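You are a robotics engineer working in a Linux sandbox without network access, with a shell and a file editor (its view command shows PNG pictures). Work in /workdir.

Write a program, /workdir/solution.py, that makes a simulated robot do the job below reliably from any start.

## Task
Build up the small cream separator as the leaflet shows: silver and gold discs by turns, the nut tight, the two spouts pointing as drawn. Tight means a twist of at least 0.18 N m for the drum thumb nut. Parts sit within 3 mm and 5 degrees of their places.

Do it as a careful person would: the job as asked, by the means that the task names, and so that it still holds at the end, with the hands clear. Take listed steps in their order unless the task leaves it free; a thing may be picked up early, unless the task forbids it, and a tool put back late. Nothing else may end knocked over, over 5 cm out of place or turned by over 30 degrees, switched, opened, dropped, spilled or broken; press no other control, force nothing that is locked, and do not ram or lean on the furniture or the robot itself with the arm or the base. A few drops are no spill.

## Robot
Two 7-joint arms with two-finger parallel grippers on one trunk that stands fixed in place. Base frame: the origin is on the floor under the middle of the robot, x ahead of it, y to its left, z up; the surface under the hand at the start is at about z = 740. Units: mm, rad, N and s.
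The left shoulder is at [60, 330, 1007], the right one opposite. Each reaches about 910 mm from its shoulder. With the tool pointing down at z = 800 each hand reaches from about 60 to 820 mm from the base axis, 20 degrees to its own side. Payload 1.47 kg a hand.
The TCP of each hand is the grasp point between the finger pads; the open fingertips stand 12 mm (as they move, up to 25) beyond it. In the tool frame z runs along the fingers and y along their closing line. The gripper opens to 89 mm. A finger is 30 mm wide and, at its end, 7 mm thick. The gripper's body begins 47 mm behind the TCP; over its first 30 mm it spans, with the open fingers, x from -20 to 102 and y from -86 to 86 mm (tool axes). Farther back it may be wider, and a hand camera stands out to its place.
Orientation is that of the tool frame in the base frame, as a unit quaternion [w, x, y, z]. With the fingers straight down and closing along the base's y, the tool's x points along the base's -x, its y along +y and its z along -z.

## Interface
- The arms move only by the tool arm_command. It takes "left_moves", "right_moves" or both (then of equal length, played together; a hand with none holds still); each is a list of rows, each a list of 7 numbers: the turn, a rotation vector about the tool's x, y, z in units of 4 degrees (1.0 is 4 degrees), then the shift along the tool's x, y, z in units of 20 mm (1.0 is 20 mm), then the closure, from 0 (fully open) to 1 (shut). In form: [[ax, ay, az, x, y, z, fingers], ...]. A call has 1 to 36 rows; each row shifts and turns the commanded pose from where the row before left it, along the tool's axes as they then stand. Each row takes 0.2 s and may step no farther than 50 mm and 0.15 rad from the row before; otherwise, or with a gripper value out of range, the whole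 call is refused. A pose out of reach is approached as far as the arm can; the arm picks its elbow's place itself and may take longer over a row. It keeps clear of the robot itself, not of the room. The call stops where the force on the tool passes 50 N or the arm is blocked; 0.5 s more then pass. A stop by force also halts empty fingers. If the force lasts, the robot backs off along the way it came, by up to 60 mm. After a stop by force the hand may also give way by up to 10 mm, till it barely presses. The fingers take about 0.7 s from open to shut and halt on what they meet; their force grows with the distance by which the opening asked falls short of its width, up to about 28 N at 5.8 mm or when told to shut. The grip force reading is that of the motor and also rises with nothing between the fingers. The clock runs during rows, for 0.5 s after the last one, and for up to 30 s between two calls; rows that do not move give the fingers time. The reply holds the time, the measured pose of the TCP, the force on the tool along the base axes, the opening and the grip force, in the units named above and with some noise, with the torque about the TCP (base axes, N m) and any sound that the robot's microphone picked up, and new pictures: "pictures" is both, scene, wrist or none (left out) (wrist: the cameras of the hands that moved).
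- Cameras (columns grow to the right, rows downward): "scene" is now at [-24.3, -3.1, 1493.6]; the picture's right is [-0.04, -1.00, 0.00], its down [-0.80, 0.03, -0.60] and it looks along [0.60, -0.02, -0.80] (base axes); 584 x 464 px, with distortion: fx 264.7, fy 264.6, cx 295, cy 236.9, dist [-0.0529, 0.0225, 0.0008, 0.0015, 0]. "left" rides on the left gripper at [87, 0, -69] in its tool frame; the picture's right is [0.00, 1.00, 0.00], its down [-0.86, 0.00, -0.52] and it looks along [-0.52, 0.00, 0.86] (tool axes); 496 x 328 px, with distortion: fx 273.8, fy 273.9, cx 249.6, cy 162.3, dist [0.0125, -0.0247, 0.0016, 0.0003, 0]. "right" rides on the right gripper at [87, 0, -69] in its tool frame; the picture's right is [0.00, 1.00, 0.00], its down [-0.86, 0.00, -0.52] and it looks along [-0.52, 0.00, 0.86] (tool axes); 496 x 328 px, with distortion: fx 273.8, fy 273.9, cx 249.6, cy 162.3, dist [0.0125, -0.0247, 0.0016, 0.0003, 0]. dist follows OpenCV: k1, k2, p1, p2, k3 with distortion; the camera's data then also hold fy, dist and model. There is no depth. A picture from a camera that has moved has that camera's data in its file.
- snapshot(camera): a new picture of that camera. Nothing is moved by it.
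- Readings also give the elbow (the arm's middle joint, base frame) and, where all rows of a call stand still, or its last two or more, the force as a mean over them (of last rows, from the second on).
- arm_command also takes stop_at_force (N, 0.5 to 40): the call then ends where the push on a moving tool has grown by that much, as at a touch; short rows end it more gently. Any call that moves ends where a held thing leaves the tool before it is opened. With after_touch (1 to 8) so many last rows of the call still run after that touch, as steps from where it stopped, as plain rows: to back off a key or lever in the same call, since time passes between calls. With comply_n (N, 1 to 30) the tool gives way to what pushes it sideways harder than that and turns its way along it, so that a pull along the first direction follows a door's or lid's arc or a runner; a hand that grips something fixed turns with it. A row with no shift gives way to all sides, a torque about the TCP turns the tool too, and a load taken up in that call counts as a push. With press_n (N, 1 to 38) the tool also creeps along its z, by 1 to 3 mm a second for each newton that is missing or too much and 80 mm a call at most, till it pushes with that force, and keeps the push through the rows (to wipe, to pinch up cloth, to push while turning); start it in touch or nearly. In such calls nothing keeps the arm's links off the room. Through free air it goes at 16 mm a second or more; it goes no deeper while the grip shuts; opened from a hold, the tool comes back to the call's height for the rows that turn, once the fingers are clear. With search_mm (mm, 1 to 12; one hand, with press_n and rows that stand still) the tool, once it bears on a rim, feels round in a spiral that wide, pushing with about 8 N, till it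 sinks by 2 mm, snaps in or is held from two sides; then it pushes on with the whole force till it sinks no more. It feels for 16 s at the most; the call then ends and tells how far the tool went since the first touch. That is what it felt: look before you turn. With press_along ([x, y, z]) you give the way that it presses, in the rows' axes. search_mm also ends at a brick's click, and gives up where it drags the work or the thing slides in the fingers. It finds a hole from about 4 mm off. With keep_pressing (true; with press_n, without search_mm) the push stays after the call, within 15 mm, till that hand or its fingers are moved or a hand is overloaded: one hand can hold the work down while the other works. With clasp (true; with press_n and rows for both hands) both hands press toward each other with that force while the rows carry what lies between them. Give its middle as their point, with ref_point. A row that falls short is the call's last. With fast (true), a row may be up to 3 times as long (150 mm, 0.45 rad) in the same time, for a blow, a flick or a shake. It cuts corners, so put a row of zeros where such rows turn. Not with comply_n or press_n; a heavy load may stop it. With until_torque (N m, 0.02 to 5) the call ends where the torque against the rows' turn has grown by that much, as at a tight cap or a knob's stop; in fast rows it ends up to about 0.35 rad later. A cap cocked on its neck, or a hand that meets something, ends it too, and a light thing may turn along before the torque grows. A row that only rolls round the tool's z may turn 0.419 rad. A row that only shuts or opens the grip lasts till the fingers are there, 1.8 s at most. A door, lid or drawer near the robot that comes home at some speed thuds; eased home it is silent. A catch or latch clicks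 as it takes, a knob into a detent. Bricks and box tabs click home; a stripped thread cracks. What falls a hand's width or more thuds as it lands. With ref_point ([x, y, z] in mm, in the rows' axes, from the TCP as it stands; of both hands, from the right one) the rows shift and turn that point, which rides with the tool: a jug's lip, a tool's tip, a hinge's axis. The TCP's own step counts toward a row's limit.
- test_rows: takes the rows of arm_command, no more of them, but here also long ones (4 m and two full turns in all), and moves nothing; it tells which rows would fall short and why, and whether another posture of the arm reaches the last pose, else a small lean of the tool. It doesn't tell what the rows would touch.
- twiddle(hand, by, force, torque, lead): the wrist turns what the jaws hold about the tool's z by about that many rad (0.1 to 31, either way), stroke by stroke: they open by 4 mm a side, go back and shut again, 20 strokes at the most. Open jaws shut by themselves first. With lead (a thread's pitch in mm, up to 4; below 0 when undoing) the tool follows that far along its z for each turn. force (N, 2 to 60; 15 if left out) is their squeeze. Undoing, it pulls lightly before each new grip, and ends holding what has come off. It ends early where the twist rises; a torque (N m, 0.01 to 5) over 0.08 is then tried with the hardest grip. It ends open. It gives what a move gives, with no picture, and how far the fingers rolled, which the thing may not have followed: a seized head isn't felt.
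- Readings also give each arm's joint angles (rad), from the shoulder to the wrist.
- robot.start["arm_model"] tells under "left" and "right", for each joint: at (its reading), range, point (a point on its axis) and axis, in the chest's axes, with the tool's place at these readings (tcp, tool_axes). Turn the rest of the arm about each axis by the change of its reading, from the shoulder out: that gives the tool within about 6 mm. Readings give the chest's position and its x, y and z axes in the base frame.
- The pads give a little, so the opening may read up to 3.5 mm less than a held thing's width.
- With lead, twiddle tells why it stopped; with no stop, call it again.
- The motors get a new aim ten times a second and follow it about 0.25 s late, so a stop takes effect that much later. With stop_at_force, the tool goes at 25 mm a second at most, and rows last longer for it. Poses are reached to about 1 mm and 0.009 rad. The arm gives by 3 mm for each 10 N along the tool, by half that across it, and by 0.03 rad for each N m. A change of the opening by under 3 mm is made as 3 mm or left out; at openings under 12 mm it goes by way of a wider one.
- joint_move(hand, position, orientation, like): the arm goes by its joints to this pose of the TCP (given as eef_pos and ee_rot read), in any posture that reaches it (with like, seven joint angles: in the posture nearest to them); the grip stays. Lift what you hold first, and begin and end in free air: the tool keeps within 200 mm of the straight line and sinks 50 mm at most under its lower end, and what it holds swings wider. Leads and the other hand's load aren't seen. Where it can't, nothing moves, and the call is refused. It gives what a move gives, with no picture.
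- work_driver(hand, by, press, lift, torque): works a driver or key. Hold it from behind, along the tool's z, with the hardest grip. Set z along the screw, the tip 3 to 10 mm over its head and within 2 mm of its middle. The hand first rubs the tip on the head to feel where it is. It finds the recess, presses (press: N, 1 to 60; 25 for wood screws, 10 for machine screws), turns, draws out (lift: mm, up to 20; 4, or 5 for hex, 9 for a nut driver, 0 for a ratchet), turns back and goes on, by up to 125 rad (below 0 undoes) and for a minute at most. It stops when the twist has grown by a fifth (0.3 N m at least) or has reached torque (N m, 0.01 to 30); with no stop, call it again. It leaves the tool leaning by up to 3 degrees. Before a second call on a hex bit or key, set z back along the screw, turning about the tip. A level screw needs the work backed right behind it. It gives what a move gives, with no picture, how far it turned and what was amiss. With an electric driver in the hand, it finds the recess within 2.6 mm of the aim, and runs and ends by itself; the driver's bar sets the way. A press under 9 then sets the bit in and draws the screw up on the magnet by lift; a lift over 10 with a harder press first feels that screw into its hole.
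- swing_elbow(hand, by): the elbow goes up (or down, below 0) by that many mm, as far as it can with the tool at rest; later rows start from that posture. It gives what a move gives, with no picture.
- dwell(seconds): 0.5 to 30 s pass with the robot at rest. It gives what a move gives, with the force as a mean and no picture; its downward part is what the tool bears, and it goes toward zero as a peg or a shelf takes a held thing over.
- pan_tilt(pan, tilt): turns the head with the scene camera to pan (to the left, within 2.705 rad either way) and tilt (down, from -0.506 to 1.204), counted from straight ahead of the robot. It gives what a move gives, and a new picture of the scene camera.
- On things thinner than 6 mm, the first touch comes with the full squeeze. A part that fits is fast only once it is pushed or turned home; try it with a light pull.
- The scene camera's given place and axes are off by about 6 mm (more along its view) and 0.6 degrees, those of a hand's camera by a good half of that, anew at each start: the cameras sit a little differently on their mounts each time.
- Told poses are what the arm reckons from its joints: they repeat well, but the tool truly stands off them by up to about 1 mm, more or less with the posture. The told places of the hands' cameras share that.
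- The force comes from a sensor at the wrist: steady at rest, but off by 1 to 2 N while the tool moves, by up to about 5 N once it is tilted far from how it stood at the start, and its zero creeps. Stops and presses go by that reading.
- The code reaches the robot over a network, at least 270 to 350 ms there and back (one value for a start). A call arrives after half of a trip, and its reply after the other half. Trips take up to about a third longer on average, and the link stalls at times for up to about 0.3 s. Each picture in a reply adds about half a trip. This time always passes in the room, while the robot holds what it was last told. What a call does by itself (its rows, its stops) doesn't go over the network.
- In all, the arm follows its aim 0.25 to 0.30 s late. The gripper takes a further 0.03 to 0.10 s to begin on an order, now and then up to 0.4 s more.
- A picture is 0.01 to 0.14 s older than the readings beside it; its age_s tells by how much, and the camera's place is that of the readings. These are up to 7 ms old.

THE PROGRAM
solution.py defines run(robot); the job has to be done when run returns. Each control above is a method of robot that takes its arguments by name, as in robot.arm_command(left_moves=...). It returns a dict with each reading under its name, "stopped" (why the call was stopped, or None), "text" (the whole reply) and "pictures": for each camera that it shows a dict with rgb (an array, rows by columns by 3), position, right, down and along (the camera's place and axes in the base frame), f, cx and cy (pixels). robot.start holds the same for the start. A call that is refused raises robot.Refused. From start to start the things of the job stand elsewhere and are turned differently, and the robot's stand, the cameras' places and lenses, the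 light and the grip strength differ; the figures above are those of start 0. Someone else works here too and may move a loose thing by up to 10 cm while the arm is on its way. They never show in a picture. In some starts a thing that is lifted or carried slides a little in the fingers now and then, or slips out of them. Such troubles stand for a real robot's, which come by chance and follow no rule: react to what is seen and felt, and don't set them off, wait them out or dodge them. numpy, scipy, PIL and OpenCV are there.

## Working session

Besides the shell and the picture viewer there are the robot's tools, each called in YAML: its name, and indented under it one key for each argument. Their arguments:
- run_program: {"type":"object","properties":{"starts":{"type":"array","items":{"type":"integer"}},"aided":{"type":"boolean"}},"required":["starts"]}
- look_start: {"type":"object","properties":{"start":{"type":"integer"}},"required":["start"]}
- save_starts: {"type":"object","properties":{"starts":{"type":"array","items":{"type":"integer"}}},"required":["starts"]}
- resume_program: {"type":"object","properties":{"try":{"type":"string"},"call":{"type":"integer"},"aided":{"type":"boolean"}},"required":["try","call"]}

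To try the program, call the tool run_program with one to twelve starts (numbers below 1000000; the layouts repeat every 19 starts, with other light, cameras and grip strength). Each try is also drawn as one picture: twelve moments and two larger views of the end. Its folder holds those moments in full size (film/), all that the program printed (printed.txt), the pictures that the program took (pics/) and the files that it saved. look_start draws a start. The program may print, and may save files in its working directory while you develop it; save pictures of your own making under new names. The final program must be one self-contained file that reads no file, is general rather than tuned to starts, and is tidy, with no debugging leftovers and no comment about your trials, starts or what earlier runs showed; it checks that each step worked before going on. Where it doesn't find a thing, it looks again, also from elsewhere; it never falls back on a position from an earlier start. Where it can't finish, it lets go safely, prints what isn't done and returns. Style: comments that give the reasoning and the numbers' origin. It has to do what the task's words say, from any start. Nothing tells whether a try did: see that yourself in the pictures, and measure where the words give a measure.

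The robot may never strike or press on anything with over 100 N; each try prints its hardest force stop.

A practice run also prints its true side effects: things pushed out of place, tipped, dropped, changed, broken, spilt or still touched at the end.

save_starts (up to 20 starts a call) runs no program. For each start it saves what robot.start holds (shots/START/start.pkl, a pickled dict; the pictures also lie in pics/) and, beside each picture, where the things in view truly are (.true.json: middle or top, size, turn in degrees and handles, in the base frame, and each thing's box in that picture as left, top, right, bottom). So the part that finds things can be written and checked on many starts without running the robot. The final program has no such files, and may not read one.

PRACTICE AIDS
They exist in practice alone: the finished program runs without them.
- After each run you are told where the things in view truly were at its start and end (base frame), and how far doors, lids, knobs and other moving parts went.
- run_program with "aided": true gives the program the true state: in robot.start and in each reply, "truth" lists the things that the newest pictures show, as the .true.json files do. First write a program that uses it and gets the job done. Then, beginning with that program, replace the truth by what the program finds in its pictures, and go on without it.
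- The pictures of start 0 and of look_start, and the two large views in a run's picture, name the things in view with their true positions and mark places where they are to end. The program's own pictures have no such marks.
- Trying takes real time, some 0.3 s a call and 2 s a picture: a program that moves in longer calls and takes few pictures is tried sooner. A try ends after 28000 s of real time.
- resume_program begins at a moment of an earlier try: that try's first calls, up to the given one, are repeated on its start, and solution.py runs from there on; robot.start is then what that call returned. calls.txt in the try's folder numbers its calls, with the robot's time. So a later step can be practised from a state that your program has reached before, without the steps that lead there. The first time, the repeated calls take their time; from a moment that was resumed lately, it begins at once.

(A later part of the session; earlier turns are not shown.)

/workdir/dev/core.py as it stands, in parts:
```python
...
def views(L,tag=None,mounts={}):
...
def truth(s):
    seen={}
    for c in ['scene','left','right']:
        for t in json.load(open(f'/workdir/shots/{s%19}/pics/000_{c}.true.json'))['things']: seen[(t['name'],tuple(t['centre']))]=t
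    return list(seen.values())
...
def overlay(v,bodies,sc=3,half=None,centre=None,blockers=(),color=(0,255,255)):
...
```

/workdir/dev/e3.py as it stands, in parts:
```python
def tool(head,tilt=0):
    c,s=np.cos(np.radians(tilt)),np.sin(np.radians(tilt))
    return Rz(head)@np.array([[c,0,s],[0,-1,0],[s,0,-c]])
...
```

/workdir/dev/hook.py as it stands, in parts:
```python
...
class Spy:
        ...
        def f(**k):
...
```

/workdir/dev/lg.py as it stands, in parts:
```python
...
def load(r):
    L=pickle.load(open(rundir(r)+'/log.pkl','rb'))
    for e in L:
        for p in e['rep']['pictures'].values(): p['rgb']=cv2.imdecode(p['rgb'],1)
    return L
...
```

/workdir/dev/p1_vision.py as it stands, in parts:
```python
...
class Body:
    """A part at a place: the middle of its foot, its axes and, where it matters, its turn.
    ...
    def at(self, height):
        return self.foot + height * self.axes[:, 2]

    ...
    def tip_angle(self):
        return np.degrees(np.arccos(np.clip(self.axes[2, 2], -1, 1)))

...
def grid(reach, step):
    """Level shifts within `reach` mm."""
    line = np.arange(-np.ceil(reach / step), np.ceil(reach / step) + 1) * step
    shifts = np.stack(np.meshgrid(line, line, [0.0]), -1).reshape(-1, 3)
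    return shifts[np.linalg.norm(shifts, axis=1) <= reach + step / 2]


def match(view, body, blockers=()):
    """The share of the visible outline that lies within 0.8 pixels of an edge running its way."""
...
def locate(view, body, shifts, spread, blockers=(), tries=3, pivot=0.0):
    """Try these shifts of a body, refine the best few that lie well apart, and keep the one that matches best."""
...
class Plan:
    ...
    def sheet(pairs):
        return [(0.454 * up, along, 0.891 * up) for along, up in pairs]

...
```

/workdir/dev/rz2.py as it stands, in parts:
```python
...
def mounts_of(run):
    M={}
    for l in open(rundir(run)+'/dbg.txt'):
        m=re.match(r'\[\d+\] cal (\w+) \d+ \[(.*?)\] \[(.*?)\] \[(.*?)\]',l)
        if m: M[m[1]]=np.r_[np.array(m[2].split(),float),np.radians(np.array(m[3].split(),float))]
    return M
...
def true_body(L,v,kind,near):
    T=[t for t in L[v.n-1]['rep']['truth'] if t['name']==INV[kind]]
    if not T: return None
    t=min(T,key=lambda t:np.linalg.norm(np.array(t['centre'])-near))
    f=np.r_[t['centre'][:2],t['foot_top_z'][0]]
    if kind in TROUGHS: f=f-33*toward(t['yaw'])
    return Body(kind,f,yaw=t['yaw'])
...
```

```bash
cd /workdir/dev; (timeout 550 python3 dry.py 0 1 2 3 4 5 6 7 8 9 > ../tmp/d1.txt 2>&1 & timeout 550 python3 dry.py 10 11 12 13 14 15 16 17 18 > ../tmp/d2.txt 2>&1; wait); cat ../tmp/d1.txt ../tmp/d2.txt | cut -c1-230
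```

```text
0 bas:l0/56 sil:l0/50 gol:l0/50 sil:l0/49 gol:l0/49 sil:l-8/44 top:l0/57 hoo:r0/56 nut:l0/57 mil:r0/44 cre:r0/54 cha:r0/56 flo:r0/57 tan:l16/44 41s
1 bas:r0/55 sil:l0/46 gol:l0/46 sil:r8/46 gol:r8/38 sil:r0/41 top:l0/53 hoo:r0/57 nut:r0/56 mil:r0/54 cre:r0/49 cha:r0/56 flo:r0/57 tan:l8/48 34s
2 bas:r0/56 sil:r8/49 gol:r0/47 sil:r8/44 gol:r8/42 sil:r0/43 top:r16/38 hoo:r16/48 nut:r0/48 mil:r0/53 cre:r0/49 cha:r0/56 flo:r0/57 tan:l24/34 38s
3 bas:r0/55 sil:r8/48 gol:r8/47 sil:r8/43 gol:r16/36 sil:r16/35 top:l16/37 hoo:r0/57 nut:r0/57 mil:r0/51 cre:r0/53 cha:r0/56 flo:r16/47 tan:l46/17 33s
4 bas:l8/44 sil:r0/50 gol:r8/51 sil:r0/47 gol:r8/45 sil:r0/47 top:r0/51 hoo:r0/42 nut:r16/39>[640. -60.] nut:r0/57 mil:r0/43 cre:r0/41 cha:r0/56 flo:r0/56 tan:l16/38 46s
5 bas:r0/56 sil:r8/50 gol:r8/49 sil:r0/45 gol:r8/43 sil:r8/45 top:r16/39 hoo:r0/56 nut:r16/41>[660. -20.] nut:r0/57 mil:r0/42 cre:r0/50 cha:r0/56 flo:r0/57 tan:l24/34 41s
6 bas:r0/53 sil:r8/48 gol:r0/47 sil:r8/45 gol:r8/41 sil:r0/44 top:r8/42 hoo:r8/43 nut:r0/56 mil:r0/56 cre:r0/52 cha:r0/56 flo:r0/57 tan:l16/38 38s
7 bas:r0/52 sil:r8/44 gol:l8/43 sil:l8/41 gol:l8/41 sil:l8/41 top:l8/45 hoo:r0/54 nut:r0/53 mil:r0/45 cre:r8/48 cha:r0/56 flo:r0/57 tan:r24/39 33s
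8 bas:r16/46 sil:r8/49 gol:r0/49 sil:r8/46 gol:r8/43 sil:r0/46 top:r0/46 hoo:r0/50 nut:r0/56 mil:r0/41 cre:r0/54 cha:r0/56 flo:r0/53 tan:l16/39 33s
9 bas:r0/55 sil:r8/47 gol:r8/47 sil:r8/42 gol:r16/35 sil:r16/34 top:l16/37 hoo:r0/55 nut:r0/56 mil:r0/53 cre:r0/50 cha:r0/56 flo:r8/49 tan:l24/33 25s
10 bas:r0/54 sil:r8/47 gol:l0/46 sil:l0/46 gol:l0/42 sil:l0/46 top:l0/53 hoo:r0/54 nut:r0/47 mil:r0/50 cre:r0/48 cha:r0/56 flo:r8/53 tan:l8/46 46s
11 bas:r0/53 sil:r8/44 gol:l0/48 sil:l-8/40 gol:r8/35 sil:r0/39 top:l-8/42 hoo:l0/55 nut:r0/54 mil:r0/40 cre:r0/42 cha:r0/54 flo:r0/57 tan:l0/55 38s
12 bas:r0/53 sil:r8/46 gol:l0/46 sil:l0/45 gol:r8/38 sil:r0/41 top:l0/50 hoo:r0/57 nut:l0/52 mil:r0/53 cre:r0/52 cha:r0/56 flo:r16/39 tan:l16/43 38s
13 bas:r0/55 sil:r8/46 gol:r8/47 sil:l0/46 gol:r0/38 sil:r8/43 top:l0/53 hoo:r0/53 nut:r0/52 mil:r0/53 cre:r0/44 cha:r0/56 flo:r0/57 tan:l16/43 37s
14 bas:r0/54 sil:r8/49 gol:r8/47 sil:r8/43 gol:r8/39 sil:r8/39 top:r24/32 hoo:r0/53 nut:r0/57 mil:r0/44 cre:r0/50 cha:r0/56 flo:r0/57 tan:l32/29 32s
15 bas:l0/57 sil:l0/50 gol:l0/50 sil:l0/50 gol:l0/47 sil:l0/47 top:l0/57 hoo:l0/56 nut:r0/45 mil:r0/43 cre:r0/50 cha:r0/56 flo:r0/53 tan:l0/57 43s
16 bas:l0/55 sil:l0/50 gol:l0/50 sil:l-8/46 gol:l-8/46 sil:l-8/43 top:l0/57 hoo:r0/57 nut:l24/40>[720. 180.] nut:l0/57 mil:r0/53 cre:r0/53 cha:r0/56 flo:r0/57 tan:l0/57 35s
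17 bas:r0/56 sil:l0/48 gol:l0/48 sil:l0/48 gol:l0/47 sil:l0/48 top:l0/55 hoo:r0/57 nut:r0/52 mil:r0/44 cre:r0/50 cha:r0/56 flo:r0/57 tan:l8/50 44s
18 bas:r0/56 sil:r8/46 gol:r0/46 sil:r0/42 gol:l8/42 sil:l8/40 top:l8/45 hoo:r0/54 nut:r0/54 mil:r0/54 cre:r0/43 cha:r0/56 flo:r0/57 tan:l24/39 33s
```

run_program:
  starts: [0,3,5,7,8,10,11,12,13,14]
  aided: true

```text
start 0: the program ran to its end; ended at 1164 s after 299 calls; force stops 0; side effects: none; picture: runs/012_start0/film.png
truly, at the start (base frame, mm): drum base middle [410.0, 112.0, 779.0], turned 74.0 degrees; cone disc middle [485.0, 314.0, 771.0], turned -110.0 degrees; cone disc middle [431.0, 426.0, 771.0], turned -110.0 degrees; cone disc middle [372.0, 261.0, 771.0], turned -110.0 degrees; cone disc middle [455.0, 231.0, 771.0], turned -110.0 degrees; cone disc middle [402.0, 343.0, 771.0], turned -110.0 degrees; top disc middle [514.0, 396.0, 775.0], turned -110.0 degrees; drum hood middle [409.0, -40.0, 770.0], turned -78.0 degrees; milk spout middle [408.0, -219.0, 759.0], turned -87.0 degrees; cream spout middle [589.0, -114.0, 760.0], turned 176.0 degrees; float chamber middle [492.0, -398.0, 762.0], turned -10.0 degrees; float middle [641.0, -352.0, 752.0], turned 78.0 degrees; milk tank middle [798.0, 233.0, 794.0], turned 46.0 degrees; drum thumb nut middle [525.0, 149.0, 746.0], turned -61.0 degrees; peg board middle [443.0, 328.0, 760.0], turned -110.0 degrees; separator stand crank middle [652.0, 0.0, 781.0], turned to 0.0 degrees (shut 0.0, open 360.0)
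truly, at the end (base frame, mm): drum base middle [549.0, 0.0, 874.0], turned 90.0 degrees; drum hood middle [550.0, 1.0, 873.0], turned -93.0 degrees; milk spout middle [525.0, 23.0, 863.0], turned 135.0 degrees; cream spout middle [525.0, -25.0, 893.0], turned -131.0 degrees; float chamber middle [492.0, -398.0, 762.0], turned -10.0 degrees; float middle [641.0, -352.0, 752.0], turned 78.0 degrees; milk tank middle [798.0, 233.0, 794.0], turned 46.0 degrees; drum thumb nut middle [549.0, 0.0, 910.0], turned 21.0 degrees; peg board middle [443.0, 328.0, 760.0], turned -110.0 degrees
truly, parts that move: separator stand crank turns from 0 (shut) to 360 (open) degrees: 0 at the start, 0 to 0 on the way, 0 at the end
Trouble: the cream spout does not sit right.
Trouble: no hand can take the cream spout.
Trouble: the cream spout was not found.
Trouble: the cream spout was not found.
Trouble: the cream spout was not found.
Trouble: the cream spout was not found.
Not done: cream spout, float chamber, float, milk tank.
calls 299 cpu 72.8

start 3: the program ran to its end; ended at 835 s after 233 calls; force stops 0; side effects: none; picture: runs/012_start3/film.png
truly, at the start (base frame, mm): drum base middle [524.0, -147.0, 779.0], turned -25.0 degrees; cone disc middle [581.0, 196.0, 771.0], turned -87.0 degrees; cone disc middle [488.0, 279.0, 771.0], turned -87.0 degrees; cone disc middle [497.0, 103.0, 771.0], turned -87.0 degrees; cone disc middle [585.0, 108.0, 771.0], turned -87.0 degrees; cone disc middle [493.0, 191.0, 771.0], turned -87.0 degrees; top disc middle [576.0, 283.0, 775.0], turned -87.0 degrees; drum hood middle [486.0, -253.0, 770.0], turned 71.0 degrees; milk spout middle [511.0, -396.0, 759.0], turned -180.0 degrees; cream spout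 middle [730.0, -329.0, 759.0], turned -160.0 degrees; float chamber middle [489.0, -544.0, 762.0], turned 171.0 degrees; float middle [784.0, -461.0, 752.0], turned -84.0 degrees; milk tank middle [908.0, 171.0, 794.0], turned 68.0 degrees; drum thumb nut middle [546.0, -26.0, 746.0], turned -127.0 degrees; peg board middle [537.0, 193.0, 760.0], turned -87.0 degrees
truly, at the end (base frame, mm): milk spout middle [626.0, -77.0, 863.0], turned 136.0 degrees; cream spout middle [626.0, -122.0, 893.0], turned -134.0 degrees; float chamber middle [649.0, -100.0, 926.0], turned -143.0 degrees; milk tank middle [649.0, -100.0, 995.0], turned 72.0 degrees
truly, parts that move: separator stand crank turns from 0 (shut) to 360 (open) degrees: 0 at the start, 0 to 0 on the way, 0 at the end
The separator is built up.
calls 233 cpu 58.6

start 5: the program ran to its end; ended at 1165 s after 307 calls; force stops 0; side effects: none; picture: runs/012_start5/film.png
truly, at the start (base frame, mm): drum base middle [423.0, -84.0, 779.0], turned -87.0 degrees; cone disc middle [558.0, 109.0, 771.0], turned -96.0 degrees; cone disc middle [479.0, 205.0, 771.0], turned -96.0 degrees; cone disc middle [462.0, 30.0, 771.0], turned -96.0 degrees; cone disc middle [549.0, 21.0, 771.0], turned -96.0 degrees; cone disc middle [470.0, 117.0, 771.0], turned -96.0 degrees; top disc middle [567.0, 196.0, 775.0], turned -96.0 degrees; drum hood middle [448.0, -221.0, 770.0], turned -5.0 degrees; milk spout middle [465.0, -399.0, 759.0], turned -51.0 degrees; cream spout middle [690.0, -317.0, 759.0], turned -73.0 degrees; float chamber middle [500.0, -635.0, 762.0], turned 64.0 degrees; float middle [710.0, -473.0, 752.0], turned 58.0 degrees; milk tank middle [758.0, 204.0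, 794.0], turned 126.0 degrees; drum thumb nut middle [784.0, -68.0, 746.0], turned 78.0 degrees; peg board middle [514.0, 113.0, 760.0], turned -96.0 degrees; separator stand crank middle [702.0, -150.0, 781.0], turned to 0.0 degrees (shut 0.0, open 360.0)
truly, at the end (base frame, mm): drum hood middle [600.0, -150.0, 873.0], turned 6.0 degrees; milk spout middle [572.0, -165.0, 863.0], turned -153.0 degrees; cream spout middle [690.0, -317.0, 759.0], turned -73.0 degrees; float chamber middle [500.0, -635.0, 762.0], turned 64.0 degrees; float middle [710.0, -473.0, 752.0], turned 58.0 degrees; milk tank middle [758.0, 204.0, 794.0], turned 126.0 degrees; drum thumb nut middle [601.0, -151.0, 910.0], turned 166.0 degrees
truly, parts that move: separator stand crank turns from 0 (shut) to 360 (open) degrees: 0 at the start, 0 to 0 on the way, 0 at the end
Trouble: the milk spout does not sit right.
Trouble: the fingers met something over the milk spout.
Trouble: the milk spout was not found.
Trouble: the milk spout was not found.
Trouble: the milk spout was not found.
Trouble: the milk spout was not found.
Not done: milk spout, cream spout, float chamber, float, milk tank.
calls 307 cpu 86.3

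start 7: the program ran to its end; ended at 827 s after 226 calls; force stops 0; side effects: none; picture: runs/012_start7/film.png
truly, at the start (base frame, mm): drum base middle [455.0, 27.0, 779.0], turned -25.0 degrees; cone disc middle [596.0, 250.0, 771.0], turned -98.0 degrees; cone disc middle [521.0, 350.0, 771.0], turned -98.0 degrees; cone disc middle [497.0, 175.0, 771.0], turned -98.0 degrees; cone disc middle [584.0, 163.0, 771.0], turned -98.0 degrees; cone disc middle [509.0, 262.0, 771.0], turned -98.0 degrees; top disc middle [608.0, 338.0, 775.0], turned -98.0 degrees; drum hood middle [474.0, -125.0, 770.0], turned -48.0 degrees; milk spout middle [511.0, -291.0, 759.0], turned -104.0 degrees; cream spout middle [714.0, -236.0, 759.0], turned -94.0 degrees; float chamber middle [459.0, -501.0, 762.0], turned 144.0 degrees; float middle [619.0, -446.0, 752.0], turned -145.0 degrees; milk tank middle [778.0, -13.0, 794.0], turned 27.0 degrees; drum thumb nut middle [576.0, 1.0, 746.0], turned 107.0 degrees; peg board middle [553.0, 256.0, 760.0], turned -98.0 degrees; separator stand crank middle [702.0, -100.0, 781.0], turned to 0.0 degrees (shut 0.0, open 360.0)
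truly, at the end (base frame, mm): drum base middle [599.0, -100.0, 874.0], turned 0.0 degrees; cone disc middle [599.0, -99.0, 859.0], turned -92.0 degrees; cone disc middle [599.0, -99.0, 854.0], turned -122.0 degrees; cone disc middle [599.0, -100.0, 869.0], turned -118.0 degrees; cone disc middle [599.0, -100.0, 864.0], turned -67.0 degrees; top disc middle [600.0, -99.0, 883.0], turned -138.0 degrees; drum hood middle [600.0, -99.0, 873.0], turned -98.0 degrees; milk spout middle [575.0, -79.0, 863.0], turned 137.0 degrees; cream spout middle [578.0, -124.0, 893.0], turned -134.0 degrees; float chamber middle [600.0, -101.0, 926.0], turned -178.0 degrees; milk tank middle [601.0, -100.0, 995.0], turned 27.0 degrees; drum thumb nut middle [599.0, -100.0, 910.0], turned 152.0 degrees
truly, parts that move: separator stand crank turns from 0 (shut) to 360 (open) degrees: 0 at the start, 0 to 0 on the way, 0 at the end
The separator is built up.
calls 226 cpu 59.0

start 8: the program ran to its end; ended at 553 s after 155 calls; force stops 0; side effects: none; picture: runs/012_start8/film.png
truly, at the start (base frame, mm): drum base middle [734.0, -29.0, 779.0], turned 73.0 degrees; cone disc middle [505.0, 100.0, 771.0], turned -92.0 degrees; cone disc middle [420.0, 191.0, 771.0], turned -92.0 degrees; cone disc middle [414.0, 15.0, 771.0], turned -92.0 degrees; cone disc middle [502.0, 12.0, 771.0], turned -92.0 degrees; cone disc middle [417.0, 103.0, 771.0], turned -92.0 degrees; top disc middle [508.0, 188.0, 775.0], turned -92.0 degrees; drum hood middle [486.0, -93.0, 770.0], turned 38.0 degrees; milk spout middle [517.0, -273.0, 759.0], turned -67.0 degrees; cream spout middle [709.0, -299.0, 759.0], turned -114.0 degrees; float chamber middle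 [532.0, -549.0, 762.0], turned -162.0 degrees; float middle [723.0, -524.0, 752.0], turned 165.0 degrees; milk tank middle [715.0, 322.0, 794.0], turned -180.0 degrees; drum thumb nut middle [607.0, 30.0, 746.0], turned 74.0 degrees; peg board middle [461.0, 101.0, 760.0], turned -92.0 degrees
truly, at the end (base frame, mm): drum base middle [601.0, -100.0, 874.0], turned 90.0 degrees; cone disc middle [601.0, -99.0, 864.0], turned -110.0 degrees; cone disc middle [619.0, -9.0, 748.0], turned -174.0 degrees; cone disc middle [601.0, -100.0, 854.0], turned -110.0 degrees; cone disc middle [601.0, -100.0, 859.0], turned -109.0 degrees; cone disc middle [417.0, 103.0, 771.0], turned -92.0 degrees; top disc middle [508.0, 188.0, 775.0], turned -92.0 degrees; drum hood middle [486.0, -93.0, 770.0], turned 38.0 degrees; milk spout middle [517.0, -273.0, 759.0], turned -67.0 degrees; cream spout middle [709.0, -299.0, 759.0], turned -114.0 degrees; float chamber middle [532.0, -549.0, 762.0], turned -162.0 degrees; float middle [723.0, -524.0, 752.0], turned 165.0 degrees; milk tank middle [715.0, 322.0, 794.0], turned -180.0 degrees; drum thumb nut middle [607.0, 31.0, 746.0], turned 76.0 degrees
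truly, parts that move: separator stand crank turns from 0 (shut) to 360 (open) degrees: 0 at the start, 0 to 0 on the way, 0 at the end
Trouble: the right hand stopped short (stopped in row 11 (right hand): the held thing left the tool; the commanded pose is now the measured one).
Trouble: the fingers met something over the gold disc.
Trouble: the fingers met something over the gold disc.
Trouble: the gold disc is not where it was.
Trouble: the gold disc is not where it was.
Trouble: the gold disc is not where it was.
Not done: gold disc, silver disc, top disc, drum hood, thumb nut, milk spout, cream spout, float chamber, float, milk tank.
calls 155 cpu 57.2

start 10: the program ran to its end; ended at 831 s after 227 calls; force stops 0; side effects: none; picture: runs/012_start10/film.png
truly, at the start (base frame, mm): drum base middle [380.0, -14.0, 779.0], turned -18.0 degrees; cone disc middle [473.0, 194.0, 771.0], turned -93.0 degrees; cone disc middle [390.0, 287.0, 771.0], turned -93.0 degrees; cone disc middle [380.0, 111.0, 771.0], turned -93.0 degrees; cone disc middle [468.0, 106.0, 771.0], turned -93.0 degrees; cone disc middle [385.0, 199.0, 771.0], turned -93.0 degrees; top disc middle [478.0, 282.0, 775.0], turned -93.0 degrees; drum hood middle [379.0, -141.0, 770.0], turned -19.0 degrees; milk spout middle [389.0, -303.0, 759.0], turned 77.0 degrees; cream spout middle [557.0, -358.0, 759.0], turned 96.0 degrees; float chamber middle [541.0, -562.0, 762.0], turned -152.0 degrees; float middle [706.0, -70.0, 752.0], turned 78.0 degrees; milk tank middle [736.0, 130.0, 794.0], turned 76.0 degrees; drum thumb nut middle [568.0, -168.0, 746.0], turned -50.0 degrees; peg board middle [429.0, 196.0, 760.0], turned -93.0 degrees; separator stand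 crank middle [602.0, -100.0, 781.0], turned to 0.0 degrees (shut 0.0, open 360.0)
truly, at the end (base frame, mm): milk spout middle [477.0, -77.0, 863.0], turned 136.0 degrees; cream spout middle [477.0, -125.0, 893.0], turned -132.0 degrees; float chamber middle [499.0, -100.0, 926.0], turned -110.0 degrees; milk tank middle [501.0, -101.0, 995.0], turned 48.0 degrees
truly, parts that move: separator stand crank turns from 0 (shut) to 360 (open) degrees: 0 at the start, 0 to 0 on the way, 0 at the end
The separator is built up.
calls 227 cpu 60.5

start 11: the program ran to its end; ended at 875 s after 240 calls; force stops 0; side effects: none; picture: runs/012_start11/film.png
truly, at the start (base frame, mm): drum base middle [354.0, -26.0, 779.0], turned -128.0 degrees; cone disc middle [363.0, 280.0, 771.0], turned -80.0 degrees; cone disc middle [261.0, 351.0, 771.0], turned -80.0 degrees; cone disc middle [292.0, 178.0, 771.0], turned -80.0 degrees; cone disc middle [379.0, 193.0, 771.0], turned -80.0 degrees; cone disc middle [277.0, 264.0, 771.0], turned -80.0 degrees; top disc middle [347.0, 367.0, 775.0], turned -80.0 degrees; drum hood middle [518.0, 137.0, 770.0], turned 128.0 degrees; milk spout middle [278.0, -221.0, 759.0], turned -104.0 degrees; cream spout middle [476.0, -241.0, 759.0], turned 13.0 degrees; float chamber middle [343.0, -487.0, 762.0], turned -9.0 degrees; float middle [567.0, -444.0, 752.0], turned 133.0 degrees; milk tank middle [694.0, 204.0, 794.0], turned -98.0 degrees; drum thumb nut middle [388.0, 57.0, 746.0], turned -107.0 degrees; peg board middle [320.0, 272.0, 760.0], turned -80.0 degrees; separator stand crank middle [552.0, -50.0, 781.0], turned to 0.0 degrees (shut 0.0, open 360.0)
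truly, at the end (base frame, mm): milk spout middle [425.0, -27.0, 863.0], turned 136.0 degrees; cream spout middle [426.0, -72.0, 893.0], turned -135.0 degrees; float chamber middle [450.0, -50.0, 926.0], turned 26.0 degrees; milk tank middle [451.0, -50.0, 995.0], turned -130.0 degrees; peg board middle [320.0, 272.0, 760.0], turned -80.0 degrees
truly, parts that move: separator stand crank turns from 0 (shut) to 360 (open) degrees: 0 at the start, 0 to 0 on the way, 0 at the end
Trouble: the drum base is not where it was.
The separator is built up.
calls 240 cpu 60.0

start 12: the program ran to its end; ended at 1220 s after 315 calls; force stops 0; side effects: none; picture: runs/012_start12/film.png
truly, at the start (base frame, mm): drum base middle [621.0, 2.0, 779.0], turned 51.0 degrees; cone disc middle [452.0, 216.0, 771.0], turned -89.0 degrees; cone disc middle [362.0, 302.0, 771.0], turned -89.0 degrees; cone disc middle [365.0, 126.0, 771.0], turned -89.0 degrees; cone disc middle [453.0, 128.0, 771.0], turned -89.0 degrees; cone disc middle [364.0, 214.0, 771.0], turned -89.0 degrees; top disc middle [450.0, 304.0, 775.0], turned -89.0 degrees; drum hood middle [433.0, -62.0, 770.0], turned 151.0 degrees; milk spout middle [405.0, -304.0, 759.0], turned 162.0 degrees; cream spout middle [580.0, -308.0, 759.0], turned -90.0 degrees; float chamber middle [499.0, -514.0, 762.0], turned 107.0 degrees; float middle [711.0, -324.0, 752.0], turned 47.0 degrees; milk tank middle [654.0, 276.0, 794.0], turned 84.0 degrees; drum thumb nut middle [586.0, 127.0, 746.0], turned -172.0 degrees; peg board middle [408.0, 215.0, 760.0], turned -89.0 degrees; separator stand crank middle [652.0, -100.0, 781.0], turned to 0.0 degrees (shut 0.0, open 360.0)
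truly, at the end (base frame, mm): drum base middle [550.0, -101.0, 874.0], turned 89.0 degrees; drum hood middle [549.0, -100.0, 873.0], turned 146.0 degrees; milk spout middle [528.0, -78.0, 863.0], turned 134.0 degrees; cream spout middle [583.0, -93.0, 893.0], turned 16.0 degrees; float chamber middle [499.0, -514.0, 762.0], turned 107.0 degrees; float middle [711.0, -324.0, 752.0], turned 47.0 degrees; milk tank middle [654.0, 276.0, 794.0], turned 84.0 degrees; drum thumb nut middle [550.0, -101.0, 910.0], turned -110.0 degrees
truly, parts that move: separator stand crank turns from 0 (shut) to 360 (open) degrees: 0 at the start, 0 to 0 on the way, 0 at the end
Trouble: the left hand stopped short (stopped in row 5 (left hand): the held thing left the tool; the commanded pose is now the measured one).
Trouble: the cream spout does not sit right.
Trouble: no hand can take the cream spout.
Trouble: the cream spout was not found.
Trouble: the cream spout was not found.
Trouble: the cream spout was not found.
Trouble: the cream spout was not found.
Not done: cream spout, float chamber, float, milk tank.
calls 315 cpu 76.6

start 13: the program ran to its end; ended at 876 s after 235 calls; force stops 0; side effects: none; picture: runs/012_start13/film.png
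truly, at the start (base frame, mm): drum base middle [413.0, -23.0, 779.0], turned 8.0 degrees; cone disc middle [408.0, 198.0, 771.0], turned -85.0 degrees; cone disc middle [312.0, 277.0, 771.0], turned -85.0 degrees; cone disc middle [329.0, 102.0, 771.0], turned -85.0 degrees; cone disc middle [417.0, 110.0, 771.0], turned -85.0 degrees; cone disc middle [321.0, 189.0, 771.0], turned -85.0 degrees; top disc middle [400.0, 285.0, 775.0], turned -85.0 degrees; drum hood middle [315.0, -121.0, 770.0], turned 82.0 degrees; milk spout middle [368.0, -289.0, 759.0], turned 116.0 degrees; cream spout middle [574.0, -265.0, 759.0], turned -9.0 degrees; float chamber middle [368.0, -519.0, 762.0], turned 112.0 degrees; float middle [579.0, -467.0, 752.0], turned 90.0 degrees; milk tank middle [757.0, 141.0, 794.0], turned 114.0 degrees; drum thumb nut middle [389.0, -106.0, 746.0], turned -157.0 degrees; peg board middle [365.0, 194.0, 760.0], turned -85.0 degrees; separator stand crank middle [602.0, -100.0, 781.0], turned to 0.0 degrees (shut 0.0, open 360.0)
truly, at the end (base frame, mm): milk spout middle [476.0, -76.0, 863.0], turned 137.0 degrees; cream spout middle [477.0, -123.0, 893.0], turned -136.0 degrees; float chamber middle [502.0, -101.0, 926.0], turned 160.0 degrees; milk tank middle [502.0, -101.0, 995.0], turned 85.0 degrees
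truly, parts that move: separator stand crank turns from 0 (shut) to 360 (open) degrees: 0 at the start, 0 to 0 on the way, 0 at the end
The separator is built up.
calls 235 cpu 59.3

start 14: the program ran to its end; ended at 872 s after 238 calls; force stops 0; side effects: none; picture: runs/012_start14/film.png
truly, at the start (base frame, mm): drum base middle [496.0, -34.0, 779.0], turned -114.0 degrees; cone disc middle [560.0, 170.0, 771.0], turned -84.0 degrees; cone disc middle [464.0, 249.0, 771.0], turned -84.0 degrees; cone disc middle [482.0, 74.0, 771.0], turned -84.0 degrees; cone disc middle [570.0, 83.0, 771.0], turned -84.0 degrees; cone disc middle [473.0, 161.0, 771.0], turned -84.0 degrees; top disc middle [551.0, 258.0, 775.0], turned -84.0 degrees; drum hood middle [525.0, -190.0, 770.0], turned -3.0 degrees; milk spout middle [491.0, -368.0, 759.0], turned -93.0 degrees; cream spout middle [739.0, -304.0, 759.0], turned -103.0 degrees; float chamber middle [580.0, -559.0, 762.0], turned 172.0 degrees; float middle [602.0, -321.0, 752.0], turned 84.0 degrees; milk tank middle [791.0, 104.0, 794.0], turned -129.0 degrees; drum thumb nut middle [628.0, -11.0, 746.0], turned 91.0 degrees; peg board middle [517.0, 166.0, 760.0], turned -84.0 degrees; separator stand crank middle [752.0, -150.0, 781.0], turned to 0.0 degrees (shut 0.0, open 360.0)
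truly, at the end (base frame, mm): milk spout middle [627.0, -126.0, 863.0], turned 136.0 degrees; cream spout middle [629.0, -172.0, 893.0], turned -135.0 degrees; float chamber middle [651.0, -149.0, 926.0], turned -156.0 degrees; milk tank middle [650.0, -150.0, 995.0], turned -131.0 degrees
truly, parts that move: separator stand crank turns from 0 (shut) to 360 (open) degrees: 0 at the start, 0 to 0 on the way, 0 at the end
Trouble: the float has gone from under the hand.
The separator is built up.
calls 238 cpu 76.7
```

```bash
cd /workdir/dev; f(){ grep "stock $2" ../runs/012_start$1/dbg.txt | head -1; grep -m1 -A$3 "===== $2" ../runs/012_start$1/dbg.txt | cut -c1-150 | grep -v "gap\|down"; }; f 0 cream 22; f 5 milk 30; f 12 cream 22
```

```text
[25]   stock cream [ 621. -115.  740.] 1.0
[174] ===== cream right [ 631.67 -168.74  788.82   10.93    0.      0.  ] [597.27 -26.47 922.66  60.68   0.     0.  ] -53.62
[175] look cream [-0.38 -0.72 -1.39] 0.94 1.0
[175]   trough 1.25 0.64
[178] shut [ 4.08 -1.99 -0.  ] 0.55 0.12
[179] held [ 0.4   0.24 -0.03] tip 0.36 0.55 0.39 0.55 5.2
[179]   trough 3.45 0.25
[180] held [ 1.35  0.28 -0.18] tip 0.47 0.53 0.39 0.55 5.2
[180]   trough 3.55 0.29
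[181] held [ 1.81  0.48 -0.44] tip 0.75 0.51 0.39 0.55 5.2
[181]   trough 3.55 0.25
[184] placed 0.93 [-0.1 -0.7 -0.1] 5.2
[187] check cream [-3.37 -0.85 -2.93] tip 0.07 1.0 1.0
[187]   trough 4.0 0.5
[188] check cream [-3.35 -0.5  -3.07] tip 0.16 0.99 1.0
[188]   trough 3.75 0.93
[189] check cream [-3.24 -0.47 -2.7 ] tip 0.2 1.0 1.0
[189]   trough 3.5 1.0
[189] TROUBLE the cream spout does not sit right
[194] TROUBLE no hand can take the cream spout
[196] search ['cream'] [546.37  -0.44 740.  ] 0
[197] search ['cream'] [546.37  -0.44 740.  ] 70
[25]   stock milk [ 444. -374.  740.] 1.0
[173] ===== milk right [ 419.71 -422.56  788.88  -26.52    0.      0.  ] [ 618.6  -100.66  893.76  159.98    0.      0.  ] -41.79
[174] look milk [-1.16  1.48 -0.92] 1.0 1.0
[174]   trough -120.0 0.5
[177] shut [-0.2  -1.11 -0.  ] 0.81 -0.17
[178] held [ 0.22 -0.08  0.2 ] tip 0.1 0.93 0.69 0.81 5.9
[178]   trough -70.92 0.55
[180] held [0.33 0.64 0.77] tip 0.28 0.88 0.45 0.81 5.9
[180]   trough 71.34 0.5
[181] held [0.63 0.64 1.18] tip 0.27 0.91 0.38 0.81 5.9
[181]   trough 71.59 0.5
[184] placed 0.36 [-0.1  0.4  1.1] 5.9
[187] check milk [ 0.18  0.23 -1.85] tip 0.41 0.99 1.0
[187]   trough 71.25 0.25
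[188] check milk [0.12 0.49 0.61] tip 0.18 0.96 1.0
[188]   trough 70.75 0.75
[189] check milk [ 0.16 -0.55 -1.82] tip 0.45 0.98 1.0
[189]   trough 71.0 0.98
[189] TROUBLE the milk spout does not sit right
[195] ===== milk right [581.97 -99.05 890.96  18.42   0.     0.  ] [ 454.58 -305.97  788.76    5.73    0.      0.  ] -56.63
[196] look milk [-0.32  0.72  0.27] 0.99 1.0
[196]   trough 0.5 0.46
[198] TROUBLE the fingers met something over the milk spout
[203] search ['milk'] [ 598.8  -149.85  740.  ] 0
[204] search ['milk'] [ 598.8  -149.85  740.  ] 70
[205] search ['milk'] [ 598.8  -149.85  740.  ] -70
[206] search ['milk'] [380. 300. 740.] 60
[208] search ['milk'] [700. 300. 740.] 60
[209] search ['milk'] [380.  30. 740.] 60
[210] search ['milk'] [700.  30. 740.] 60
[25]   stock cream [ 579. -277.  740.] 0.99
[190] ===== cream right [ 564.04 -224.98  788.78   15.82    0.      0.  ] [578.03 -51.83 922.02 -29.43   0.     0.  ] -51.66
[191] look cream [ 1.96  2.28 -0.54] 0.98 1.0
[191]   trough 0.0 0.79
[194] shut [-1.24  0.05 -0.  ] 0.75 -0.23
[195] held [-0.5  -0.28  0.29] tip 0.19 0.97 0.55 0.75 5.5
[195]   trough -2.25 0.04
[196] held [ 0.23 -0.63  3.35] tip 0.53 0.94 0.22 0.75 5.5
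[196]   trough -151.89 0.55
[197] held [-0.82 -0.94  0.44] tip 0.01 0.81 0.31 0.75 5.5
[197]   trough 148.38 0.05
[200] placed 0.51 [ 0.4 -0.4  0. ] 5.5
[203] check cream [ 1.39 -1.76  0.05] tip 0.17 0.99 1.0
[203]   trough 151.0 0.29
[204] check cream [ 1.08 -1.85 -0.05] tip 0.2 0.98 1.0
[204]   trough 151.0 0.95
[205] check cream [ 1.47 -1.7  -0.02] tip 0.11 0.99 1.0
[205]   trough 151.0 0.95
[205] TROUBLE the cream spout does not sit right
[210] TROUBLE no hand can take the cream spout
[212] search ['cream'] [ 551.87 -102.09  740.  ] 0
[213] search ['cream'] [ 551.87 -102.09  740.  ] 70
```

```bash
cd /workdir/dev; grep -h "cal right\|cal left" ../runs/012_start*/dbg.txt | cut -c1-120; for s in 8 12; do grep -m1 -B7 -A14 "left the tool" ../runs/012_start$s/dbg.txt | cut -c1-170; done
```

```text
[10] cal right 6 [-1.5   1.8  -4.58] [ 0.    0.   -0.04] [549.74   0.42 739.13] 0.76
[23] cal left 6 [ 1.44 -3.6  -2.08] [-0.18 -0.07 -0.04] [549.92   0.12 739.9 ] 0.94
[10] cal right 6 [ 1.55  3.69 -1.05] [-0.22  0.11  0.05] [500.43 -99.73 739.19] 0.83
[23] cal left 6 [ 0.58 -4.32 -1.45] [-0.45  0.1  -0.02] [ 499.81 -100.49  739.99] 0.8
[10] cal right 6 [ 0.98 -1.03  2.94] [-0.33  0.12  0.04] [449.63 -49.59 739.54] 0.81
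[23] cal left 6 [ 1.17  1.2  11.21] [-0.05 -0.19  0.01] [450.15 -50.24 740.04] 0.9
[10] cal right 6 [-0.23 -1.26 -1.25] [-0.13  0.32 -0.02] [ 550.39 -100.39  739.15] 0.91
[23] cal left 6 [ 0.92  4.29 -5.77] [-0.33 -0.1   0.06] [551.35 -99.12 739.26] 0.82
[10] cal right 6 [ 1.8   0.36 -2.96] [-0.06 -0.08 -0.07] [500.54 -99.41 738.96] 0.98
[23] cal left 6 [0.74 2.02 3.02] [-0.21  0.15 -0.27] [500.63 -97.94 739.69] 0.76
[10] cal right 6 [-0.   -1.84 -0.29] [0.04 0.26 0.11] [ 649.29 -149.7   739.34] 0.9
[23] cal left 6 [ 3.29  0.2  -0.67] [-0.43  0.21  0.04] [ 649.03 -151.78  739.75] 0.93
[10] cal right 6 [-1.85  0.06  1.72] [-0.33  0.43  0.26] [ 650.1  -101.29  738.97] 0.89
[23] cal left 6 [-0.26  3.02 -3.13] [-0.12  0.14  0.02] [650.86 -99.34 739.5 ] 0.93
[10] cal right 6 [2.   1.53 1.17] [ 0.21  0.05 -0.2 ] [ 598.96 -150.02  740.03] 0.97
[23] cal left 6 [-0.75  2.46  3.02] [-0.06 -0.09 -0.02] [ 600.01 -151.68  741.  ] 0.9
[10] cal right 6 [1.44 2.05 1.63] [-0.27  0.11  0.  ] [ 600.69 -100.79  739.19] 0.86
[23] cal left 6 [-0.6  -0.27 -1.46] [-0.22  0.09  0.09] [600.1  -99.63 740.04] 0.9
[10] cal right 6 [ 5.62 -1.93 -3.83] [-0.06 -0.2  -0.23] [ 600.12 -100.13  739.39] 0.89
[23] cal left 6 [ 4.83 -1.38  1.94] [-0.31  0.11 -0.18] [599.58 -99.66 740.31] 0.77
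[80] check silver [-0.    0.01 -0.83] tip 0.47 0.92 1.0
[80] ===== gold right [420.74 187.81 778.94  55.13   8.     0.  ] [600.31 -99.35 883.07  23.12   8.     0.  ] -42.21
[81] look gold [ 0.46  3.49 -0.28] 0.98 1.0
[83] down 0.85 0.88
[84] gap 55.6 19.4 [ 0.  -0.4 -0.1]
[84] shut [ 1.2   0.15 -0.  ] 0.76 -0.26
[85] held [-0.91  0.71  0.57] tip 1.23 0.76 0.46 0.76 55.6
[86]   TEXT arm_command ['stopped in row 11 (right hand): the held thing left the tool; the commanded pose is now the measured one']
[86] TROUBLE the right hand stopped short (stopped in row 11 (right hand): the held thing left the tool; the commanded pose is now the measured one)
[92] check gold [-0.    0.01 -5.56] tip 0.47 0.9 0.0
[93] check gold [ 0.    0.   -3.65] tip 1.07 0.54 0.0
[94] check gold [ 0.    0.   -1.98] tip 0.55 0.41 0.0
[94] search ['gold'] [567.9 -48.6 740. ] 0
[95] search ['gold'] [ 600.12 -100.13  740.  ] 0
[96] search ['gold'] [567.9 -48.6 740. ] 70
[97] search ['gold'] [ 600.12 -100.13  740.  ] 70
[98] search ['gold'] [567.9 -48.6 740. ] -70
[99] search ['gold'] [ 600.12 -100.13  740.  ] -70
[100] search ['gold'] [380. 300. 740.] 60
[102] search ['gold'] [700. 300. 740.] 60
[103] search ['gold'] [380.  30. 740.] 60
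[104] search ['gold'] [700.  30. 740.] 60
[135] placed 1.48 [ 0.4 -0.3 -0.2] 67.3
[138] check hood [ 0.   -0.    1.38] tip 0.31 0.89 1.0
[138] ===== nut left [584.95 125.14 768.2  -21.31   0.     0.  ] [551.35 -99.12 930.46 -41.13   0.     0.  ] -51.73
[140] look nut [ 1.5   3.23 -0.01] 1.0 1.0
[142] down 1.0 1.0
[143] gap 26.7 21.0 [0.4 0.4 0.6]
[143] shut [ 1.67  0.66 -0.  ] 1.0 -0.1
[144]   TEXT arm_command ['stopped in row 5 (left hand): the held thing left the tool; the commanded pose is now the measured one']
[144] TROUBLE the left hand stopped short (stopped in row 5 (left hand): the held thing left the tool; the commanded pose is now the measured one)
[149] search ['nut'] [586.9 128.3 740. ] 0
[150]   stock nut [588. 135. 740.] 1.0
[150] ===== nut left [587.51 134.64 768.21 -10.32   0.     0.  ] [551.35 -99.12 930.46 -41.13   0.     0.  ] -50.71
[151] look nut [ 0.24 -0.26 -0.02] 1.0 1.0
[153] down 1.0 1.0
[154] gap 26.1 20.4 [0.1 0.2 0.4]
[154] shut [ 0.88 -1.   -0.  ] 1.0 -0.09
[155] held [-0.97  0.19  0.75] tip 0.05 1.0 0.88 1.0 26.1
[156] held [ 0.26  0.09 -0.87] tip 1.03 1.0 0.35 1.0 26.1
[157] held [-0.89  0.    0.82] tip 0.1 0.98 0.93 1.0 26.1
[159] placed 10.64 [ 0.7 -0.2  0.3] 26.1
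[161] twiddle None 10.0 [551.3  -98.7  940.3  -74.41  -0.39  -0.44] nut [0.14 0.07 5.88] 1.0
[164] twiddle None 10.0 [ 550.5   -98.5   929.6  -107.25    0.14    0.18] nut [0.04 0.04 2.98] 1.0
```

```bash
cd /workdir/dev; grep "\] check\|\] look\|\] shut" ../runs/012_start0/dbg.txt | cut -c1-90 | tail -22; python3 - <<'E'
from rz2 import *
D={}
for s in range(19):
    for t in truth(s):
        if t['name'] in TNAMES: D.setdefault(t['name'],set()).add(tuple(np.round(t['size'],1)))
for k,v in D.items(): print(k,[tuple(float(x) for x in a) for a in v])
L=load('12:0'); M=mounts_of('12:0'); ims=[]
for v in views(L,None,M):
    if v.n in (175,178,179,187):
        b=true_body(L,v,'cream',v.tool[:3]); f=locate(v,b,grid(4,1),(2,2,4,.02,.02,.5)); print(v.n,b.foot,f.foot-b.foot,f.swell,f.merit,f.tip_angle())
        ims.append(overlay(v,[f],sc=1.5))
sheet(ims,'/workdir/tmp/a.png',2)
E
```

```text
[84] shut [ 0.37 -0.01 -0.  ] 0.9 -0.07
[93] check gold [ 0.   0.  -1.3] tip 0.95 0.63 0.85
[94] look silver [-0.2   0.95 -0.19] 0.97 0.98
[97] shut [-0.53 -0.44 -0.  ] 0.99 0.04
[106] check silver [-0.   -0.01  1.5 ] tip 0.65 0.87 0.98
[107] look top [ 0.11  0.63 -0.03] 0.95 0.99
[110] shut [ 0.89 -0.23 -0.  ] 1.0 -0.12
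[119] check top [-0.   -0.    1.35] tip 0.16 0.89 0.91
[121] look hood [-0.52  0.69 -0.6 ] 1.0 0.99
[124] shut [ 1.19  2.22 -0.  ] 0.57 -0.23
[133] check hood [-0.   0.  -0.7] tip 0.43 0.89 1.0
[135] look nut [-0.71  1.17  0.01] 1.0 1.0
[138] shut [-0.04 -1.41 -0.  ] 1.0 0.08
[160] check nut [ 0.    0.   -0.16] tip 0.49 0.99 1.0
[162] look milk [-1.57  1.07 -0.67] 0.79 1.0
[165] shut [-1.7   2.24 -0.  ] 0.56 0.17
[174] check milk [-2.31  0.83 -2.57] tip 0.11 0.91 1.0
[175] look cream [-0.38 -0.72 -1.39] 0.94 1.0
[178] shut [ 4.08 -1.99 -0.  ] 0.55 0.12
[187] check cream [-3.37 -0.85 -2.93] tip 0.07 1.0 1.0
[188] check cream [-3.35 -0.5  -3.07] tip 0.16 0.99 1.0
[189] check cream [-3.24 -0.47 -2.7 ] tip 0.2 1.0 1.0
drum base [(68.0, 68.0, 78.0)]
cone disc [(56.0, 56.0, 17.0)]
top disc [(57.0, 57.0, 27.0)]
drum hood [(68.0, 68.0, 60.0)]
milk spout [(180.0, 114.0, 38.0)]
cream spout [(180.0, 114.0, 38.0)]
float chamber [(114.0, 114.0, 45.0)]
float [(50.0, 50.0, 24.0)]
milk tank [(166.0, 166.0, 108.0)]
drum thumb nut [(27.0, 27.0, 13.0)]
175 [ 621.92 -116.3   740.  ] [-2.11  0.7  -3.33] 0.25998256131844794 0.9696694357909311 0.3928453109202875
178 [ 621.95 -115.73  740.  ] [ 0.12 -1.38 -0.2 ] -0.24876590859713285 0.6290509259259259 0.7198971346432355
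179 [ 621.95 -115.73  770.  ] [-0.2  -2.09 -0.35] 0.38705850200658576 0.5310638081399848 1.0869773855692266
187 [546.65  -0.09 874.  ] [-0.32 -0.35 -3.77] 0.1980788599282338 0.99375 0.05502412889860537
```

View /workdir/tmp/a.png

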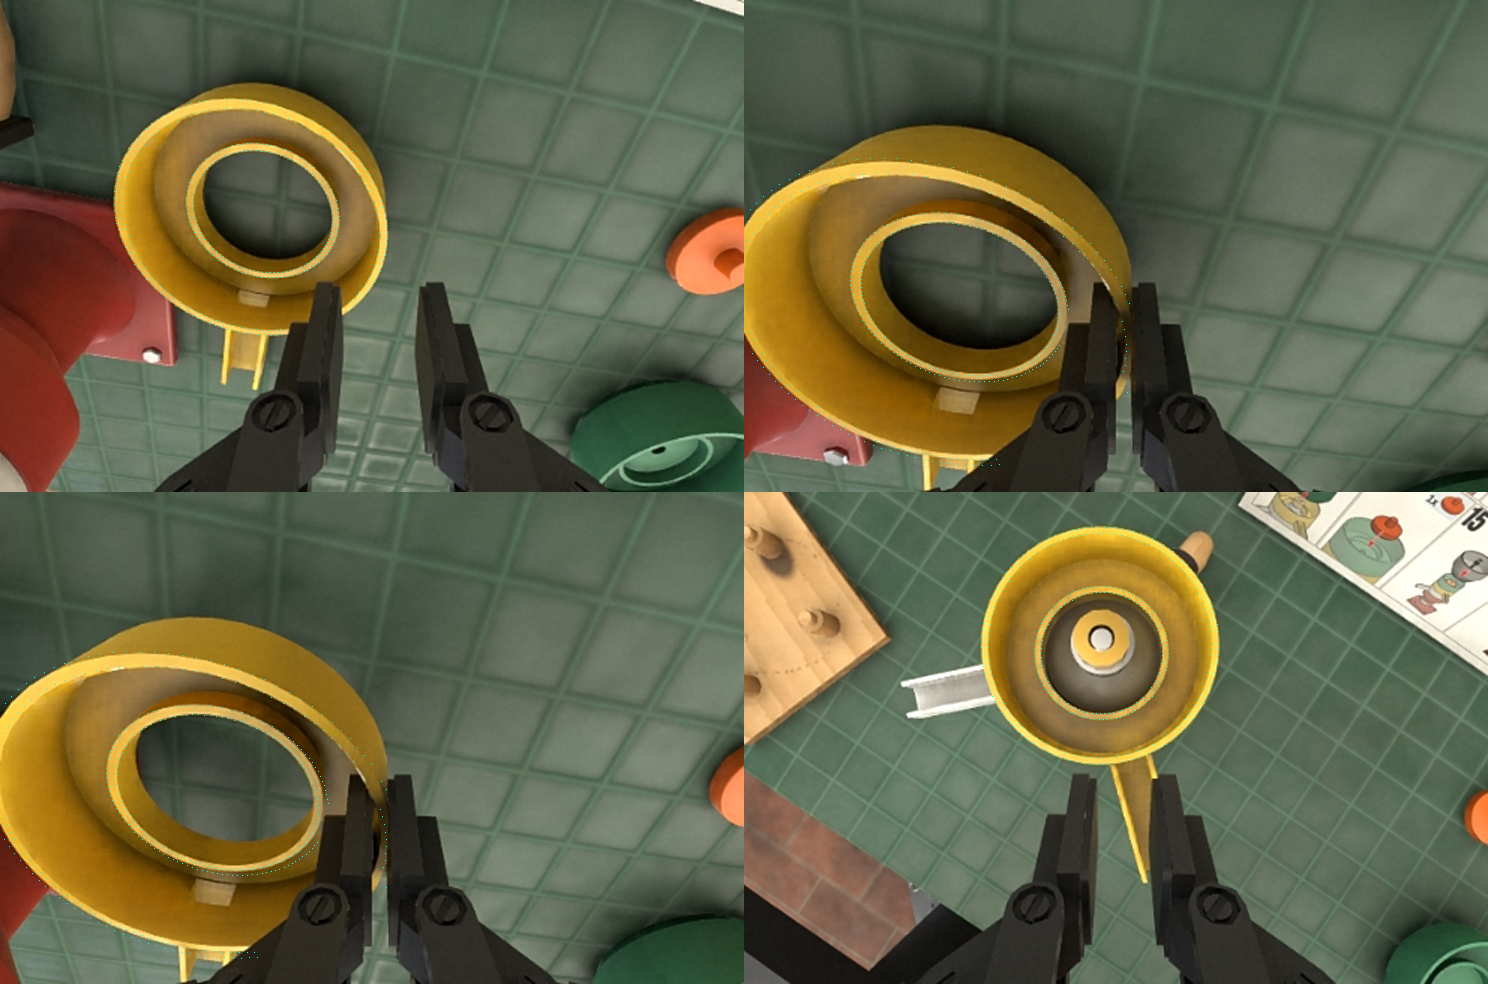

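```bash
cd /workdir/dev; cat > c1.py <<'E'
from rz2 import *
L=load('12:0'); M=mounts_of('12:0'); ims=[]
st=Body('stand',[549.74,0.42,739.13])
for v in views(L,'cal',M):
    if v.cam=='right' and 5<=v.n<=10:
        f=locate(v,st,grid(2,1),(1,1,3,.001,.001,.5)); print(v.n,f.foot-st.foot,f.swell,f.merit,match(v,st))
        if v.n in(5,7): ims.append(overlay(v,[st],sc=3.5,half=105,centre=st.at(108)))
sheet(ims,'/workdir/tmp/a.png',2)
E
python3 c1.py
```

```text
5 [ 0.37 -0.13 -2.38] -0.15227727306452193 0.9838486676721971 0.39133986928104575
6 [-1.05  0.93 -2.37] -0.05509106384399658 0.9466666666666667 0.3697689768976897
7 [-0.88 -0.47 -1.7 ] -0.18845282064234228 0.9537908496732026 0.4089542483660131
8 [ 0.35 -0.05 -2.23] -0.16440266174169366 0.9935275080906147 0.3656957928802589
9 [-0.2   0.45 -2.58] -0.10727581746196879 0.9870550161812298 0.3515113957171383
10 [ 0.48 -0.98 -1.46] -0.2594423689886086 0.9402643017743577 0.4279655124461132
```

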